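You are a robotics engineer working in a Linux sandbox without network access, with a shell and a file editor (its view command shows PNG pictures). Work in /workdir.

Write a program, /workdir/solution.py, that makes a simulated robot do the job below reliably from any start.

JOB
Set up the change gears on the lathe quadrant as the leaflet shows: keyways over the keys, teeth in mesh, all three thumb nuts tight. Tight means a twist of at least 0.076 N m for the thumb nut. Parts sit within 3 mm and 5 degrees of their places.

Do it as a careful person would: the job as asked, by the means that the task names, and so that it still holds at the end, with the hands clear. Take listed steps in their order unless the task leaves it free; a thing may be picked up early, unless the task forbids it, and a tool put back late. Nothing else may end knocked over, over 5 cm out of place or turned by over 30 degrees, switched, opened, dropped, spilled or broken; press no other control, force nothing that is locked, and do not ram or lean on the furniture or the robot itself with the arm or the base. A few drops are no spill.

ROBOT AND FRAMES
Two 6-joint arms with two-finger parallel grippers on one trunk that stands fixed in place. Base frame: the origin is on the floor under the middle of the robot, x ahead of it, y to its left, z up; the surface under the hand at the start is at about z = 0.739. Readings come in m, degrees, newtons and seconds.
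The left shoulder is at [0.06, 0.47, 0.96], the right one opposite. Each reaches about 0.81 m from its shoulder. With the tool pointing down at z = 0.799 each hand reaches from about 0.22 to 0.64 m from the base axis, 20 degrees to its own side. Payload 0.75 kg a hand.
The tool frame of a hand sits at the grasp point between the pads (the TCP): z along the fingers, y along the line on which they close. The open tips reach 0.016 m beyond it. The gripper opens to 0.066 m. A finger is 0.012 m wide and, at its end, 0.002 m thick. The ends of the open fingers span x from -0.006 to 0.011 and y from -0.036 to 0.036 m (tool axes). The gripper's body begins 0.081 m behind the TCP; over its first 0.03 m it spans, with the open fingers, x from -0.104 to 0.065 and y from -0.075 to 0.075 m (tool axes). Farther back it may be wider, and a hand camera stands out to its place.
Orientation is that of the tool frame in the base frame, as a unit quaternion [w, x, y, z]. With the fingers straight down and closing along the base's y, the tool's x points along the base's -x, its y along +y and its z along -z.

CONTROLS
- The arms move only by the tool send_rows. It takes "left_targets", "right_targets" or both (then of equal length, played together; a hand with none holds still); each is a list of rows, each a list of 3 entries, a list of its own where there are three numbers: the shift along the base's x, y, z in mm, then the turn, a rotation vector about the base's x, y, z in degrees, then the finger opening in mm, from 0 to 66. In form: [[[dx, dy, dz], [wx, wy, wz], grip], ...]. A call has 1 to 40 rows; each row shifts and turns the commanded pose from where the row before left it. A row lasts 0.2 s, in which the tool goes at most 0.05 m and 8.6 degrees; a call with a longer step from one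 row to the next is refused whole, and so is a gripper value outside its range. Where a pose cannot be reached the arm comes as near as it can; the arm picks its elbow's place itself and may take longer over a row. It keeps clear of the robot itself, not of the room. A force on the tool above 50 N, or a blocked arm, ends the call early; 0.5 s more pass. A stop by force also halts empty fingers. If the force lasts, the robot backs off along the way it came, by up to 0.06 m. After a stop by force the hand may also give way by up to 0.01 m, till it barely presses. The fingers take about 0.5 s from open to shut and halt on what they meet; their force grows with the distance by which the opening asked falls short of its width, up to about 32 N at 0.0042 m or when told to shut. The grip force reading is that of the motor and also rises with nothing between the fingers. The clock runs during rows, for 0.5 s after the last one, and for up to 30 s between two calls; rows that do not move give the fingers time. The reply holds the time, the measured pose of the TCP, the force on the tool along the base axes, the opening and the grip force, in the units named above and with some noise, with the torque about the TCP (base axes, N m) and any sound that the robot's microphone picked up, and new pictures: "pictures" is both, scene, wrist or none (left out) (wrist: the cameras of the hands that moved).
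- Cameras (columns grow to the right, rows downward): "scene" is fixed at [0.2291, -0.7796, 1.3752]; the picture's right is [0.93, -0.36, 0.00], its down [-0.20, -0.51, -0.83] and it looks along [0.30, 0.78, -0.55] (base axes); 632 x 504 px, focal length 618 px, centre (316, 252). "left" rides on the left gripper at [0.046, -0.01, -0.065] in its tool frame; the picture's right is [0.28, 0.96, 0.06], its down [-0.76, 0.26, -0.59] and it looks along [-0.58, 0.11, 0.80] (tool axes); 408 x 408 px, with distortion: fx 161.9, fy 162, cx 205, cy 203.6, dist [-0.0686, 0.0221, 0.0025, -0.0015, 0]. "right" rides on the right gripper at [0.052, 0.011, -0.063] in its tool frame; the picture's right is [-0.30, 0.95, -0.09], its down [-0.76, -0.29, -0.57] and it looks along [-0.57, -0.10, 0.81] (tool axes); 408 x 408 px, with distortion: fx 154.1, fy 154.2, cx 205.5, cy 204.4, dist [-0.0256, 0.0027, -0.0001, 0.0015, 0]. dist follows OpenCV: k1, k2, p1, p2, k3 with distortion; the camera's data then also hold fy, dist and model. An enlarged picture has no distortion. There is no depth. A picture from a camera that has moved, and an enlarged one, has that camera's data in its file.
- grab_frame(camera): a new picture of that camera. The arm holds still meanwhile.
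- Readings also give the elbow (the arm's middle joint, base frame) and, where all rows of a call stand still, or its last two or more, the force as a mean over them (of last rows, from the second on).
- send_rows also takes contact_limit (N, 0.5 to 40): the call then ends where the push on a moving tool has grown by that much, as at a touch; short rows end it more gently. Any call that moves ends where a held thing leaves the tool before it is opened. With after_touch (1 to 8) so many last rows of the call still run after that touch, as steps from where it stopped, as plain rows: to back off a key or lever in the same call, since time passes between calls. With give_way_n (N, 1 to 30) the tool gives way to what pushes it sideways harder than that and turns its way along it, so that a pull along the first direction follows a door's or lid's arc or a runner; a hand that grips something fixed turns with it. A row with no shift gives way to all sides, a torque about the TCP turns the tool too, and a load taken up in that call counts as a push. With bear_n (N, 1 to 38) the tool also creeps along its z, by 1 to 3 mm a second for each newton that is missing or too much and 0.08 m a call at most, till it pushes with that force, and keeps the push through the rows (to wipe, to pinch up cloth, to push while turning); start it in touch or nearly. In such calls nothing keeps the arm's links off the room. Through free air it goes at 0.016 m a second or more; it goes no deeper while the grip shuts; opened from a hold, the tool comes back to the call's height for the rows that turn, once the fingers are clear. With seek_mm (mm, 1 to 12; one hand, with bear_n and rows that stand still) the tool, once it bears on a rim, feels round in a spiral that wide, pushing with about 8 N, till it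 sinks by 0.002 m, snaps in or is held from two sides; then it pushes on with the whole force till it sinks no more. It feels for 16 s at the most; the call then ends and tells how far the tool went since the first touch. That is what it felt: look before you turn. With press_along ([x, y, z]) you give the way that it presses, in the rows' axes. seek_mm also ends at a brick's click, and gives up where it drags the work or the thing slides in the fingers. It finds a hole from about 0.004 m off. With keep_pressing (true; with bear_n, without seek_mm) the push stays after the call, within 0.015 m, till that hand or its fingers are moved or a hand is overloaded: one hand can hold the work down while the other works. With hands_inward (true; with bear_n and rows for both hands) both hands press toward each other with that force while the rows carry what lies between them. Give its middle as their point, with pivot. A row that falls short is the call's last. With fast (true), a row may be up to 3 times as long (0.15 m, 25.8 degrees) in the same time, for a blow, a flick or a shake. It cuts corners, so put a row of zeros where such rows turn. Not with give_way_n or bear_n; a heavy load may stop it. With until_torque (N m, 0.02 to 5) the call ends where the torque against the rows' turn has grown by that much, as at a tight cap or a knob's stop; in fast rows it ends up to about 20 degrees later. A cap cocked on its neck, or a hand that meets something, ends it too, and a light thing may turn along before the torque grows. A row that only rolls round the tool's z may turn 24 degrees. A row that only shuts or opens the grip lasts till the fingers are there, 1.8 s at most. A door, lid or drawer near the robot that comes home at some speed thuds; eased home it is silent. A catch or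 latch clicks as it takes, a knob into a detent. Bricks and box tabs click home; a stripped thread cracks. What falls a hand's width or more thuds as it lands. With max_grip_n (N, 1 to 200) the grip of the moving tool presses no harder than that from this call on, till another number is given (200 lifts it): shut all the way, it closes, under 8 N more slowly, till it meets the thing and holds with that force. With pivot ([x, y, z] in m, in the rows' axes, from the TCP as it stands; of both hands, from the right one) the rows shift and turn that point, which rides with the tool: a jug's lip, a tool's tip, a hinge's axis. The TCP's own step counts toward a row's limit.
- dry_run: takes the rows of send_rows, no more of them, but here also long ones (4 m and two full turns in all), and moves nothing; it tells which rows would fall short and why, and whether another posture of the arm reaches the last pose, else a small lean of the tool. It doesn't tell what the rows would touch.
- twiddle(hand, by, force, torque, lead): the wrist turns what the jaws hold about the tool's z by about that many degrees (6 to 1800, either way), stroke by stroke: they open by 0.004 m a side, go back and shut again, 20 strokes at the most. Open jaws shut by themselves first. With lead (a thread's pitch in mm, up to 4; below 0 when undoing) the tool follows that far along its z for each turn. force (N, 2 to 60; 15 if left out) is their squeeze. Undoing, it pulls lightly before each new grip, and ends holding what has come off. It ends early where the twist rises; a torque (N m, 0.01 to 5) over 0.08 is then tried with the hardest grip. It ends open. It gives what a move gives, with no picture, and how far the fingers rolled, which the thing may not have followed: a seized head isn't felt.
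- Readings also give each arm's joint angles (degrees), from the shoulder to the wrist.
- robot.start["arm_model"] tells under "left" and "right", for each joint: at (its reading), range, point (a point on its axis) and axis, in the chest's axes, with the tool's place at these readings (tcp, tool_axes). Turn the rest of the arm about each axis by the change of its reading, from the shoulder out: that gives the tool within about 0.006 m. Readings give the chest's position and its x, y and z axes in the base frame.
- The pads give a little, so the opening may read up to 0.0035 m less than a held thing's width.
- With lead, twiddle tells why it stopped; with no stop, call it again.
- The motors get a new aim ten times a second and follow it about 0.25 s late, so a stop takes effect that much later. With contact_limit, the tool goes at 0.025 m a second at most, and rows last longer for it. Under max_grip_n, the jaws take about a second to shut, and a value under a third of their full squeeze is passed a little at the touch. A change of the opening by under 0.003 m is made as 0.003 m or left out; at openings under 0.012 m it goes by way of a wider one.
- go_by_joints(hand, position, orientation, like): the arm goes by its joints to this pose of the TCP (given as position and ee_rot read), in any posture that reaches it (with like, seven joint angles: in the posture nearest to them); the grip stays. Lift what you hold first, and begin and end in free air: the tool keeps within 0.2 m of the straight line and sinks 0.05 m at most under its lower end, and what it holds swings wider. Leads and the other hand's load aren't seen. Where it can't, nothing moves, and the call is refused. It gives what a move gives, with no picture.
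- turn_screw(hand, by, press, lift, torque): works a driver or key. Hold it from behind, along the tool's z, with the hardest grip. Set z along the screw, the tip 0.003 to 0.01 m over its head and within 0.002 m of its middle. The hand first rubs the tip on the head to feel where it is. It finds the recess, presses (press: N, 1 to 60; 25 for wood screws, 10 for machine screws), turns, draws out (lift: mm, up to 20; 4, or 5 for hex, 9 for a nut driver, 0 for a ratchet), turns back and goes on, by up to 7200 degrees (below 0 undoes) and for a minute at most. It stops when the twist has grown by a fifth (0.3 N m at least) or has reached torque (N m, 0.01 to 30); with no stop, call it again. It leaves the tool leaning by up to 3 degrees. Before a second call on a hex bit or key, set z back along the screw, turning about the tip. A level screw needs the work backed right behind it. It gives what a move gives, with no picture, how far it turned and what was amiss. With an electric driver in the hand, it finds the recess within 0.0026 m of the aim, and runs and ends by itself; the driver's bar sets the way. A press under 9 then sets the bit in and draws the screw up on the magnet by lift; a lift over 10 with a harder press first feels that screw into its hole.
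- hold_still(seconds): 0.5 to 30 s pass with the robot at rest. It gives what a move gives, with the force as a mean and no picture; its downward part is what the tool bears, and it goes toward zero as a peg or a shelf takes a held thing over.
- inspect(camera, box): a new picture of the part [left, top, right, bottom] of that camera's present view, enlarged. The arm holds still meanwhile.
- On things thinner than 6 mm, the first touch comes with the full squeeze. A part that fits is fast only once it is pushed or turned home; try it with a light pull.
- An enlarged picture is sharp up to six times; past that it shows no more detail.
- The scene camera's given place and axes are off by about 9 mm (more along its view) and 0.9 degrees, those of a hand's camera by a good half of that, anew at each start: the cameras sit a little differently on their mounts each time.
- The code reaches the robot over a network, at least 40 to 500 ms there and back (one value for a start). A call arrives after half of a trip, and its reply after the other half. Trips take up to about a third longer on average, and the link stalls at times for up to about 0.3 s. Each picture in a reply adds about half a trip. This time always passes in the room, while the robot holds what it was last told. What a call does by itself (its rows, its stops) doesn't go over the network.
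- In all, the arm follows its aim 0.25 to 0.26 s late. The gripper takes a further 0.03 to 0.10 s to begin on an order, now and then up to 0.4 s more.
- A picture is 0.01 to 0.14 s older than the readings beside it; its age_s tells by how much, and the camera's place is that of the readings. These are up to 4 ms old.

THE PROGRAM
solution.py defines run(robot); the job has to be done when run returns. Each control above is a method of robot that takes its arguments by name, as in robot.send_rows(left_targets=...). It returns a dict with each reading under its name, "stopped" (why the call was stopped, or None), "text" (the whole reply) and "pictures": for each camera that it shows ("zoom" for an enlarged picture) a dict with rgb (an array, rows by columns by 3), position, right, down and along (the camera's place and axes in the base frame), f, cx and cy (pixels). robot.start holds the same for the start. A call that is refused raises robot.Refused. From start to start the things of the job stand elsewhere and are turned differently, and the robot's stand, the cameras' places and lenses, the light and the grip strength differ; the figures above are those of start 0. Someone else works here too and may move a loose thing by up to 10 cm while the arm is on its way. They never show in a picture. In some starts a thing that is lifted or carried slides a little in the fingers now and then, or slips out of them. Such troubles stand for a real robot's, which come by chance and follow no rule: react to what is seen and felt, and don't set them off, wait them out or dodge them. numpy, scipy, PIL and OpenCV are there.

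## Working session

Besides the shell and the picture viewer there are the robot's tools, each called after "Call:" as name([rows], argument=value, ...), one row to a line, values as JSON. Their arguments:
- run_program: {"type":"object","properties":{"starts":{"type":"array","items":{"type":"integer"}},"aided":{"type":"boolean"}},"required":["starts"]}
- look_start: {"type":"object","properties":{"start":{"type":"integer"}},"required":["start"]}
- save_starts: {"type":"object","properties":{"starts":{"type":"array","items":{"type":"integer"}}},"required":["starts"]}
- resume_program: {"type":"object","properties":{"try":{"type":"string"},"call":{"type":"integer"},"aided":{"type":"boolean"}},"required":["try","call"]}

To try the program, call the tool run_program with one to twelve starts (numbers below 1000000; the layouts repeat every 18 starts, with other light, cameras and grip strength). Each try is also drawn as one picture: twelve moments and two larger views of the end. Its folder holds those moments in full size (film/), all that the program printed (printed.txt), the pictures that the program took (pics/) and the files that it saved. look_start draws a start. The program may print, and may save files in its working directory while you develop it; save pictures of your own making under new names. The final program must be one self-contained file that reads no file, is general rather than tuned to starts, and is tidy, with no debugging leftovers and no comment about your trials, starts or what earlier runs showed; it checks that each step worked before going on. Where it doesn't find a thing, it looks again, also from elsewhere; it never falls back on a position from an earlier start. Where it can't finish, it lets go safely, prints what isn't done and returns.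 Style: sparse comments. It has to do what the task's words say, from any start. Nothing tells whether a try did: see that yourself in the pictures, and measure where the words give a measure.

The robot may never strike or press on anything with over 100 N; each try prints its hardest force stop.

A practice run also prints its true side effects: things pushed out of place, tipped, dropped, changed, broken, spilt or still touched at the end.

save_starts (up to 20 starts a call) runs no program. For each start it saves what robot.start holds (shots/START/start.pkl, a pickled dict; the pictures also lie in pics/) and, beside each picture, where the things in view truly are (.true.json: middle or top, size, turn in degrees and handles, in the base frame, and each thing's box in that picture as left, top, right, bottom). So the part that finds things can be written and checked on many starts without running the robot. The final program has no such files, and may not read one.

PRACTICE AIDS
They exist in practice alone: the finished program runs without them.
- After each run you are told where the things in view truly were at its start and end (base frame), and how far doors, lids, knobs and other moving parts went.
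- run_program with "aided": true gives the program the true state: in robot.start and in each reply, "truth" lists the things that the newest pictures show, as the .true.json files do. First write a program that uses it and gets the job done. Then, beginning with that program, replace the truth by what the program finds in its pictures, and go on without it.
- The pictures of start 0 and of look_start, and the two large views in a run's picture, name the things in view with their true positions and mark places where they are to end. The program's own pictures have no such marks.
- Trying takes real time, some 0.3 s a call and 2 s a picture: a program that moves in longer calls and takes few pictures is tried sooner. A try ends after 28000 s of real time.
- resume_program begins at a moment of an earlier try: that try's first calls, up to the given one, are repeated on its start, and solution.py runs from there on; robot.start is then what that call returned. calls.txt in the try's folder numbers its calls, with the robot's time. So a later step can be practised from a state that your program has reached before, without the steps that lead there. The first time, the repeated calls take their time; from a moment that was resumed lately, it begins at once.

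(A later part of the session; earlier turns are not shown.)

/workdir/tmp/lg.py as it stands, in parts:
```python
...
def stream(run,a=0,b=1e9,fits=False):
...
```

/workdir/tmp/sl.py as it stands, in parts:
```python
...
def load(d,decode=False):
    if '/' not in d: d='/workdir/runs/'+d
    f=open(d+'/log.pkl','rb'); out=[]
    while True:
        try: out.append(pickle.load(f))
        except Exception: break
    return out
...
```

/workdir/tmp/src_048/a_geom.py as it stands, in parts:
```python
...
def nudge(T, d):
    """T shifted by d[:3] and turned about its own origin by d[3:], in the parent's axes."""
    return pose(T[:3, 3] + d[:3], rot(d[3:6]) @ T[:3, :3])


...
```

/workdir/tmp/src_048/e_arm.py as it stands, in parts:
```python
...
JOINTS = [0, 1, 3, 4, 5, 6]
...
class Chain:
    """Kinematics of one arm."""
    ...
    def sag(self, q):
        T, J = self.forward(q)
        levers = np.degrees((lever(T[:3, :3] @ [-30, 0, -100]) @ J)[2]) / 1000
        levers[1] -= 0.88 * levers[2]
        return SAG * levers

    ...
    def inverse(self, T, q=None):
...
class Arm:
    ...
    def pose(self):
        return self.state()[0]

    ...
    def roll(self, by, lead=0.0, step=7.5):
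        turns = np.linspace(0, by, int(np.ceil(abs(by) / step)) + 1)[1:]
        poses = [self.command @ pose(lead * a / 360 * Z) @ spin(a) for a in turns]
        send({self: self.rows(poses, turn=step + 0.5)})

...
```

View /workdir/runs/054_start81/film.png

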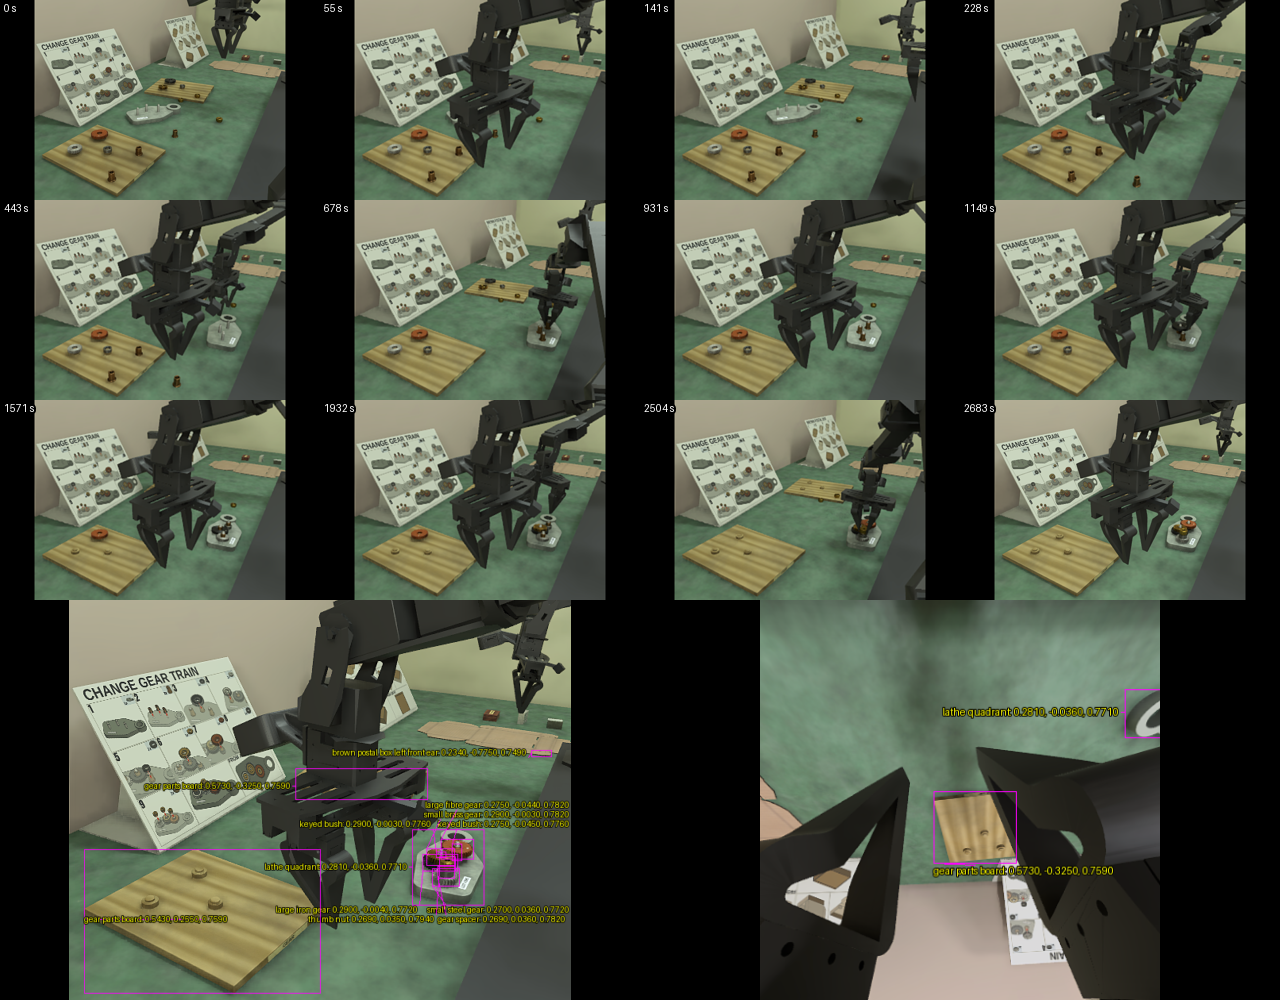

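```bash
cd /workdir/tmp && cat > fr.py <<'E'
from sl import *; from lg import stream
from e_arm import *
out={}
for d in sorted(glob.glob('/workdir/runs/04[578]_*')+glob.glob('/workdir/runs/054_*')):
    run=d.split('/')[-1]; C=None; R={'left':[],'right':[]}; cmd={}; last={}
    try:
      for e in stream(run,0,420):
        r=e[3]
        if C is None: C={s:Chain(r,s) for s in R}
        for s in R:
            if s+'_position' not in r: continue
            if e[0]=='go_by_joints' and e[2]['hand']==s:
                cmd[s]=pose(np.array(e[2]['position'])*1000,Rotation.from_quat(np.roll(e[2]['orientation'],-1)).as_matrix())
            rows=e[0]=='send_rows' and e[2].get(s+'_targets')
            if not rows and e[0]!='go_by_joints': continue
            q=C[s].inverse(pose(np.array(r[s+'_position'])*1000,Rotation.from_quat(np.roll(r[s+'_ee_rot'],-1)).as_matrix()),np.array(r[s+'_joint angles'])[JOINTS])
            if rows and s in cmd:
                for a,b,g in rows: cmd[s]=nudge(cmd[s],np.r_[a,b])
                if r.get('stopped') or any('out of reach' in k for k in r): del cmd[s]
                else: R[s].append(np.r_[e[1],q-last[s],C[s].inverse(cmd[s],q)-q-C[s].sag(q),q])
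            last[s]=q
    except FileNotFoundError: continue
    for s in R: out[run[:3]+run[-3:].lstrip('t')+s[0]]=np.array(R[s])
pickle.dump(out,open('fr.pkl','wb'))
E
python3 fr.py; cat > fr2.py <<'E'
from sl import *
O=pickle.load(open('fr.pkl','rb')); F={};G={}
def est(A):
    f=[]
    for j in range(6):
        d,r=A[:,1+j],A[:,7+j]; f.append((np.median(r[d>2])-np.median(r[d<-2]))/2)
    return np.array(f)
for k,A in O.items():
    if len(A): F[k]=est(A); G[k]=est(A[A[:,0]<50])
M=np.array(list(F.values())); print(len(M)); print(np.nanpercentile(M,[0,10,50,90,100],axis=0))
for k in sorted(F,key=lambda k:-F[k][1])[:6]+sorted(F,key=lambda k:-F[k][2])[:4]: print(k,F[k],G[k])
print(np.nanstd(np.array(list(G.values()))-M,axis=0))
E
python3 fr2.py 2>/dev/null
```

```text
96
[[ 0.04  0.67  0.18 -0.29 -0.2  -0.07]
 [ 0.2   0.73  0.37 -0.08  0.02  0.21]
 [ 0.29  0.8   0.5   0.09  0.11  0.35]
 [ 0.39  0.85  0.68  0.22  0.21  0.44]
 [ 0.55  0.97  0.83  0.38  0.29  0.58]]
04526r [0.26 0.97 0.73 0.07 0.11 0.32] [0.29 0.92 0.65 0.51 0.17 0.3 ]
05480r [0.15 0.91 0.75 0.12 0.18 0.42] [0.22 0.97 0.66 0.12 0.06 0.4 ]
04748l [0.27 0.89 0.45 0.27 0.16 0.43] [0.28 0.93 0.57 0.37 0.25 0.18]
04726r [ 0.19  0.88  0.58 -0.    0.04  0.32] [0.24 0.91 0.83 0.05 0.24 0.34]
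04736r [0.23 0.88 0.45 0.38 0.01 0.46] [0.21 0.93 0.41 0.29 0.13 0.58]
05482r [0.27 0.88 0.68 0.06 0.1  0.39] [0.26 0.93 0.66 0.07 0.08 0.36]
04855l [0.32 0.73 0.83 0.09 0.21 0.36] [0.29 0.81 0.44 0.23 0.12 0.34]
05480r [0.15 0.91 0.75 0.12 0.18 0.42] [0.22 0.97 0.66 0.12 0.06 0.4 ]
04746r [ 0.29  0.84  0.74 -0.11  0.11  0.4 ] [0.26 0.97 0.49 0.27 0.07 0.31]
04526r [0.26 0.97 0.73 0.07 0.11 0.32] [0.29 0.92 0.65 0.51 0.17 0.3 ]
[0.07 0.07 0.12 0.13 0.1  0.12]
```

```bash
cd /workdir; cat src/g_hands.py
```

```text
from f_bench import *
#---


# ---------------------------------------------------------------- taking and moving things

CRUISE = 105  # height of the tool over the table on its way
HOVER = 6  # lift that keeps the quadrant from digging in as it is pushed
MOST_LEAD = np.array([20, 20, 18, 0, 0, 6])
LEANS = range(-35, 46, 5)


def grasp(kind, T, scale, turn, lean):
    """The tool's pose for taking the part at `T`, with the fingers leaning toward the heading `turn`."""
    if angle(T[:3, 2], Z) < 12:
        z, depth = kind.grip_z * scale + 4.5 * abs(np.sin(np.radians(lean))), 0
    else:
        z, depth = kind.height / 2 * scale + 1.3, 4 * norm(T[:2, 2])
    pad = np.array([0 if kind is NUT and not depth and not lean else 2.5, 0, 16.2 - depth])
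    return pose(apply(T, z * Z), rot(turn * Z) @ rot(-lean * Y) @ DOWN) @ pose(-pad)


def putting(arm, kind, seat, hold):
    """The tool's pose that has the held part on the seat. A nut may face any way."""
    T = seat @ inv(hold)
    turn = heading(seat[:3, 3] - arm.chain.shoulder) + 120 - heading(T[:3, 1])
    return seat @ spin(turn) @ inv(hold) if kind is NUT else T


def setting(hold):
    """How awkward it is to set down a part that is held like this, and the tool's lean for it."""
    upright = heading(-hold[[2, 0], 2])
    leans = wrap(upright + np.array([0, 90, -90]))
    return min(zip(abs(leans - leans.clip(-35, 40)) + [0, 50, 50], leans.clip(-35, 40)))


class Hands(Bench):
    """Both arms. As a rule one works while the other rests."""

    def __init__(self, robot):
        super().__init__(robot)
        self.resting, self.setbacks = set(), 0

    @property
    def working(self):
        return min(self.arms, key=lambda arm: arm in self.resting)

    def nearest_arm(self, p):
        return min(self.arms, key=lambda arm: norm(p[:2] - arm.chain.shoulder[:2]))

    def rise(self, arm):
        lack = self.table + CRUISE - arm.pose[2, 3]
        if lack > 6:
            arm.line(raised(arm.pose, lack))
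        arm.renew_command()

    def rest(self, arm):
        if arm not in self.resting:
            self.rise(arm)
            arm.swing(arm.aim(np.array([260, 420 * arm.sign, 960])))
            self.resting.add(arm)

    def travel(self, arm, T, alone=True):
        if alone:
            self.rest(self.arms[arm is self.arms[0]])
        self.resting.discard(arm)
        self.rise(arm)
        lack = self.table + CRUISE - T[2, 3]
        arm.swing(raised(T, max(lack, 0)))
        if lack > 3:
            arm.line(T)

    def clear_view(self):
        for arm in self.arms:
            self.rise(arm)
            arm.line(raised(arm.pose, max(990 - arm.pose[2, 3], 0)), 20)
            arm.swing(arm.aim(np.array([110, 190 * arm.sign, 1000])))
        self.resting.clear()

    def peer(self, p, distance, arm=None, sway=0):
        arm = arm or self.nearest_arm(p)
        self.travel(arm, arm.facing(p, distance, 0, 3 * sway, sway))
        if arm.gap < 66:
            arm.grip(66)
        return arm.camera

    def locate_quadrant(self):
        self.clear_view()
        if not any(self.find_quadrant(self.scene, (x, 0), 230) for x in (500, 330)) and not any(
                self.find_quadrant(self.peer(np.r_[p, TABLE], 260), p, 130)
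                for p in itertools.product((520, 330), (-90, 90))):
            raise Failure("the quadrant cannot be found")

    def watch_quadrant(self, arm, shift=1.0, turn=0.7):
        self.quadrant.loosen(shift, 0.1, turn)
        if not self.look(arm.camera, self.quadrant, int(10 + 8 * turn)):
            self.quadrant.loosen(20, 0.1, 10)
            if not self.look(arm.camera, self.quadrant, 150):
                self.quadrant.found = False
                raise Setback("the quadrant is not where it was")

    def calibrate(self, arm, postures):
        """Looks at the quadrant in several postures, which tells where the hand truly is."""
        seen = 0
        for posture in postures:
            self.travel(arm, arm.facing(self.quadrant.seat("B", PLATE)[:3, 3], *posture))
            seen += bool(self.look(arm.camera, self.quadrant, 80))
        if seen <= len(postures) / 2:
            self.quadrant.found = False
            raise Setback(f"the {arm.side} camera does not show the quadrant")

    def search_around(self):
        for part in self.missing:
            p = np.r_[part.middle[:2], self.table]
            if not part.place and part.middle[2] > TABLE / 2:
                self.search(self.peer(p, 190), around(p, 62)[::2, :2], 62)

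    def search_on_quadrant(self):
        middle = self.quadrant.seat("B", UPPER)[:3, 3]
        for part, arm in itertools.product(self.missing, sorted(self.arms, key=lambda arm: arm in self.resting)):
            if not part.place and norm(part.middle - middle) < 200:
                camera = self.peer(middle, 130, arm)
                self.watch_quadrant(arm, 2.5, 2)
                self.search_quadrant(camera, part)

    def search_from_afar(self):
        self.clear_view()
        self.search(self.scene, PATCHES)

    def search_closely(self):
        kinds = [part.kind for part in self.missing]
        likely = [part.middle[:2] for part in self.parts if part.kind in kinds and part.middle[2] > TABLE / 2]
        for p in sorted(PATCHES, key=lambda p: min((norm(spot - p) for spot in likely), default=0)):
            if self.missing:
                p = np.r_[p, self.table]
                self.search(self.peer(p, 190), around(p, 56)[::2, :2], 56)

    def locate_parts(self, *kinds):
        """Looks for lost parts where they were, then all over the table. After setbacks, begins elsewhere."""
        searches = [self.search_around, self.search_on_quadrant, self.search_from_afar, self.search_closely]
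        for search in np.roll(searches, -(self.setbacks // 4)):
            if any(part.kind in kinds for part in self.missing):
                search()

    def strain(self, arm, T, opening, obstacles):
        """How ill a pose of the tool suits the arm and the room there is."""
        stretch = arm.chain.stretch(T)
        if stretch > 0.98:
            return np.inf
        roll = wrap(heading(T[:3, 1]) - 90 - heading(T[:3, 3] - arm.chain.shoulder))
        tight = max(5.5 - self.clearance(apply(T, hand_points(opening)), obstacles), 0)
        straight = max(28 - arm.chain.bend(T), 0)
        return (roll / 75) ** 2 + 300 * max(stretch - 0.92, 0.48 - stretch, 0) + 2 * tight ** 2 + straight ** 2 / 8

    def ranked(self, options):
        """The options by their cost, shuffled more with each setback in a row so that a try is not just repeated."""
        luck = np.random.default_rng(self.setbacks)
        return sorted(options, key=lambda option: option[0] + 4 * self.setbacks * luck.random())

    def opening_for(self, kind):
        return min(kind.width * self.belief.scale + 10, 66)

    def suits(self, arm, kind, T, obstacles):
        """How ill the tool's pose suits putting a part on its stud."""
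        lean = angle(T[:3, 2], -Z)
        return np.inf if lean > 8 else lean + self.strain(arm, T, kind.width * self.belief.scale + 6, obstacles)

    def plan_grasp(self, arm, kind, T, seat=None):
        """The best grasp of the part at `T`, as the tool's pose in its frame; if it can be, one that suits the seat."""
        middle, options = apply(T, kind.height / 2 * Z), []
        here, there = self.obstacles(middle), None if seat is None else self.obstacles(seat[:3, 3])
        tipped = 12 <= angle(T[:3, 2], Z) <= 168
        for turn in heading(T[:3, 2]) + np.array([0, 180]) if tipped else range(0, 360, 10):
            if kind is BUSH and not tipped and abs(wrap(turn - heading(T[:3, 0]), 180)) > 35:
                continue
            for lean in LEANS:
                G = grasp(kind, T, self.belief.scale, turn, lean)
                cost = 0.3 * abs(lean) + self.strain(arm, G, self.opening_for(kind), here)
                options.append((cost + 30 + setting(inv(G) @ T)[0], [G]))
                if seat is not None and cost < np.inf and not tipped:
                    end = putting(arm, kind, seat, inv(G) @ T)
                    options.append((cost + self.suits(arm, kind, end, there), [G, end]))
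        for cost, poses in self.ranked(options):
            if cost < 400 and all(map(arm.reaches, poses)):
                trace("plan", kind.name, arm.side, cost, [(round(angle(G[:3, 2], -Z)), round(arm.chain.stretch(G), 2), round(arm.joints_for(G)[5])) for G in poses])
                return inv(T) @ poses[0]
        self.board_map[norm(CELLS - middle[:2], axis=2) < 60] += 5
        for other in self.parts:
            if other.place == "table" and norm(other.middle - middle) < 60:
                other.place = None
        raise Setback(f"the {kind.name} is out of reach")

    def lower(self, arm, at, z, end):
        """Lowers the tool through the poses `at(z)`, and gives the height that it got to."""
        while True:
            z = max(z - 3.5, end)
            arm.line(at(z), learn=0)
            lag = arm.pose[2, 3] - at(z)[2, 3]
            trace("lower", z, offset(arm.pose, at(z)).round(1))
            if lag > 3.2 or z == end:
                return z + lag

    def close_in(self, arm, where, depth, look):
        """Brings the open fingers down round a thing, `depth` below its top."""
        look()
        arm.settle(raised(where(), depth + 4), 0.8)
        look()
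        T = where()
        for dz in (1, -2):
            arm.line(raised(T, dz), 3, learn=0)
            if arm.pose[2, 3] < T[2, 3] + 4.5:
                break
        else:
            raise Setback("the fingers met something")
        arm.settle(T, 0.6, 4)
        trace("close_in", offset(arm.pose, T).round(1))

    def pick(self, part, seat=None):
        arm, kind, scale = self.nearest_arm(part.middle), part.kind, self.belief.scale
        for sway in np.roll((0, 15, -15, 28, -28), -(self.setbacks // 2))[:3]:
            if self.study(self.peer(part.middle, 85, arm, sway), part):
                break
        grip, depth = self.plan_grasp(arm, kind, part.pose, seat), kind.height - kind.grip_z
        if angle(part.pose[:3, 2], Z) >= 12:
            depth = kind.radius + 8
        self.travel(arm, raised(part.pose @ grip, depth + 25))
        arm.grip(self.opening_for(kind))

        def look():
            part.loosen(0.7, 0.2, 0.5)
            if not self.look(arm.camera, part):
                part.place = None
                raise Setback(f"the {kind.name} has moved")

        self.close_in(arm, lambda: part.pose @ grip, depth, look)
        if not arm.clasp(kind.width * scale):
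            part.place = None
            raise Setback(f"the fingers missed the {kind.name}")
        arm.part, arm.hold, part.place = part, inv(arm.pose) @ part.pose, "hand"
        trace("clasp", arm.opening, kind.width * scale)
        arm.line(raised(arm.pose, 15), 2.5, learn=0)
        self.rise(arm)
        self.watch_hold(arm)
        if kind in TIGHT_FITS and part.pose[2, 3] > self.table + PEG - 4 and self.board_gap(part.middle) < -30:
            self.pegs.append(raised(level(part.pose), BOARD - PEG))
        return arm

    def watch_hold(self, arm):
        """Measures the held part, which may have slid or swung between the fingertips."""
        tips = pose(FINGER_TIP.mean(0) * [1, 0, 0.8])
        for swing, *doubt in [(0, 1.5, 2, 3)] + [(a, 3, 7, 8) for a in (0, 20, -20, 40, -40)]:
            guess = arm.pose @ tips @ pose(R=rot(swing * Y)) @ inv(tips) @ arm.hold
            T = self.measure(arm.camera, arm.part.kind, guess, *doubt) if arm.opening > 6 else None
            if T is not None:
                trace("hold", offset(inv(arm.pose) @ T, arm.hold).round(1))
                arm.hold = inv(arm.pose) @ T
                return
        raise Setback(f"the {arm.part.kind.name} is not seen between the fingers")

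    def free_spot(self, arm, kind, way):
        cells = CELLS[::3, ::3].reshape(-1, 2)
        things = np.vstack([self.obstacles()[:, :3]] + [apply(T, FOOTPRINT) * [1, 1, 0] for T in way])
        room = np.minimum((norm(cells[:, None] - things[:, :2], axis=2) - things[:, 2]).min(1), self.board_gap(cells))
        reach = norm(cells - arm.chain.shoulder[:2], axis=1)
        lack = np.maximum([kind.radius + 55 - room, 240 - cells[:, 0], 300 - reach, reach - 540], 0).sum(0)
        return cells[(10 * lack + norm(cells - [320, 270 * arm.sign], axis=1)).argmin()]

    def set_aside(self, arm, way=()):
        """Sets the held part down on the table: upright if the grip allows, else facing so that the next grip does."""
        part, scale, options = arm.part, self.belief.scale, []
        spot, obstacles = self.free_spot(arm, part.kind, way), self.obstacles()
        for turn in range(0, 360, 20):
            T = spin(turn) @ pose(R=rot(-setting(arm.hold)[1] * Y) @ DOWN)
            P = apply(T @ arm.hold, part.kind.points * scale)
            lowest = min(P[:, 2].min(), apply(T, hand_points(arm.opening))[:, 2].min() - 1.5)
            T[:3, 3] = np.r_[spot - P[:, :2].mean(0), self.table - lowest]
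            top = (T @ arm.hold)[:2, 2]
            awry = abs(top @ unit(spot - arm.chain.shoulder[:2]) - 0.7 * norm(top))
            options.append((not arm.reaches(T), self.strain(arm, T, arm.opening + 6, obstacles) + 20 * awry, T))
        T = min(options, key=lambda o: o[:2])[2]
        self.travel(arm, raised(T, 12))
        arm.settle(raised(T, 6), 1.5, 3)
        self.lower(arm, lambda z: raised(T, z), 6, -2)
        self.let_go(arm, "table")
        self.rise(arm)

    def let_go(self, arm, place):
        part, T = arm.part, arm.pose @ arm.hold
        arm.release()
        if angle(T[:3, 2], Z) < 40:
            part.put(level(T), 3, 2, 5)
        else:
            part.put(T, 3, 2, 5, 10)
        arm.part, part.place = None, place

    def way_to(self, goals):
        """Poses of the quadrant up to one of the goals, as clear of the boards as can be."""
        start, options = self.quadrant.pose, []
        for (i, goal), bulge in itertools.product(enumerate(goals), range(-45, 46, 15)):
            d = offset(goal, start) * [1, 1, 0, 0, 0, 1]
            way = [nudge(start, d * k + np.r_[bulge * np.sin(np.pi * k) * Y, 0, 0, 0])
                   for k in np.linspace(0, 1, int(norm(d[:3]) / 35) + 2)[1:]]
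            gaps = np.array([self.board_gap(apply(T, FOOTPRINT * self.belief.scale)).min() for T in way])
            options.append((np.sum(np.maximum(25 - gaps, 0) ** 2) + 2 * abs(bulge) + 100 * i, way))
        return min(options, key=lambda o: o[0])[1]

    def clear_way(self, way):
        hulls = [ConvexHull(apply(T, FOOTPRINT * self.belief.scale)[:, :2]).equations for T in way]
        for part in self.parts:
            if part.place == "table" and min((hull @ np.r_[part.middle[:2], 1]).max() for hull in hulls) < (
                    part.kind.radius + 25) and self.board_gap(part.middle) > -part.kind.radius:
                self.set_aside(self.pick(part), way)

    def plan_hold(self, arm, way, kind, place):
        """The grip on the quadrant that serves for most of the way, and for how many of its poses."""
        scale, start, opening, options = self.belief.scale, self.quadrant.pose, self.opening_for(kind), []
        stages = [(Q, self.obstacles(apply(Q, place * scale), Q)) for Q in [start] + way]
        for turn, lean, aside in itertools.product(range(-20, 121, 10), range(0, 51, 5),
                                                   (-21.3, 21.3) if kind is WALL else (0,)):
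            G = grasp(kind, start @ pose(place * scale), scale, -arm.sign * turn, lean) @ pose(aside * scale * Y)
            grip = inv(start) @ G
            if aside * grip[0, 1] < -2:
                continue
            trespass = max((arm.sign * (start[1, 3] - apply(G, hand_points(opening))[:, 1])).max() + 10, 0)
            costs = [self.strain(arm, Q @ grip, opening, obstacles) for Q, obstacles in stages]
            lasts = next((i for i, cost in enumerate(costs[1:]) if cost > max(costs[0], 25)), len(way))
            cost = costs[0] + 12 * (len(way) - lasts) + 0.3 * lean + 0.15 * abs(turn - 80) + trespass ** 2 / 20
            options.append((cost, lasts, grip))
        for cost, lasts, grip in self.ranked(options):
            if cost < 500 and lasts and arm.reaches(start @ grip):
                trace("hold on", arm.side, cost, lasts, len(way), angle(grip[:3, 2], -Z), heading((start @ grip)[:3, 2]), arm.chain.stretch(start @ grip))
                return grip, lasts
        raise Failure("the quadrant is out of reach")

    def take_hold(self, arm, kind, grip, alone=True):
        """Grips the quadrant or a part on it. Gives the tool's pose in the quadrant's frame."""
        self.travel(arm, raised(self.quadrant.pose @ grip, 50), alone)
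        arm.grip(self.opening_for(kind))
        self.close_in(arm, lambda: self.quadrant.pose @ grip, 9 if kind is WALL else 22,
                      lambda: self.watch_quadrant(arm, 1.5, 1.5))
        if not arm.clasp(kind.width * self.belief.scale, 5.5):
            raise Setback(f"the fingers missed the {kind.name}")
        return inv(self.quadrant.pose) @ arm.pose

    def span(self):
        a, b = (apply(arm.pose, FINGER_TIP.mean(0)) for arm in self.arms)
        return pose(a * [1, 1, 0], spin(heading(b - a)))

    def haul(self, grips, way):
        """Moves the gripped quadrant. The more it lags, the more the hands lead it and take of its weight."""
        start, lead = self.quadrant.pose, np.zeros(6)
        carried, lead[2] = inv(self.span()) @ start, HOVER if way[-1][0, 3] > start[0, 3] else HOVER / 3
        try:
            for goal in [start, *np.repeat(way, 2, 0), way[-1]]:
                follow({arm: arm.path(nudge(goal, lead) @ grip, 6) for arm, grip in grips.items()}, learn=0)
                lag = offset(goal, self.span() @ carried)
                trace("carry", lag[[0,1,5]].round(), lead[[0,1,2,5]].round(), *[(offset(arm.pose, goal @ grips[arm])[:3].round(), RB.last[arm.side + "_force"], arm.opening.round(1)) for arm in grips], [(t['foot_top_z'], t['tilt']) for t in RB.last.get('truth', []) if 'quad' in t['name']])
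                if norm(lag) > 42 or any(arm.short for arm in grips):
                    break
                lag[2] = max(norm(lag[:2]) - 14, 0)
                lead = np.clip(lead + 0.3 * lag, -MOST_LEAD, MOST_LEAD)
            follow({arm: arm.path(self.span() @ carried @ grip, 3) for arm, grip in grips.items()}, learn=0)
        finally:
            self.quadrant.loosen(4, 0, 3, self.span() @ carried)

    def carry_quadrant(self, way, handle, z):
        """Carries the quadrant with one hand on stud A or what is on it, and the other on the wall of the boss."""
        first, second = sorted(self.arms, key=lambda arm: arm.sign * self.quadrant.pose[1, 0])
        holds, grips = {first: (handle, np.r_[STUDS["A"], z]), second: (WALL, BOSS_AT)}, {}
        for arm, hold in holds.items():
            grips[arm], lasts = self.plan_hold(arm, way, *hold)
            way = way[:lasts]
        for arm, (kind, _) in holds.items():
            grips[arm] = self.take_hold(arm, kind, grips[arm], alone=arm is first)
        self.haul(grips, way)
        for action in (Arm.release, self.rise):
            for arm in grips:
                action(arm)
        self.watch_quadrant(first, 3, 2)

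    def move_quadrant(self, goals, handle, z):
        for _ in range(4):
            if any(abs(offset(self.quadrant.pose, goal) / [10, 10, 99, 99, 99, 6]).max() < 1 for goal in goals):
                return
            way = self.way_to(goals)
            self.clear_way(way)
            self.carry_quadrant(way, handle, z)
        raise Setback("the quadrant does not come along")
```

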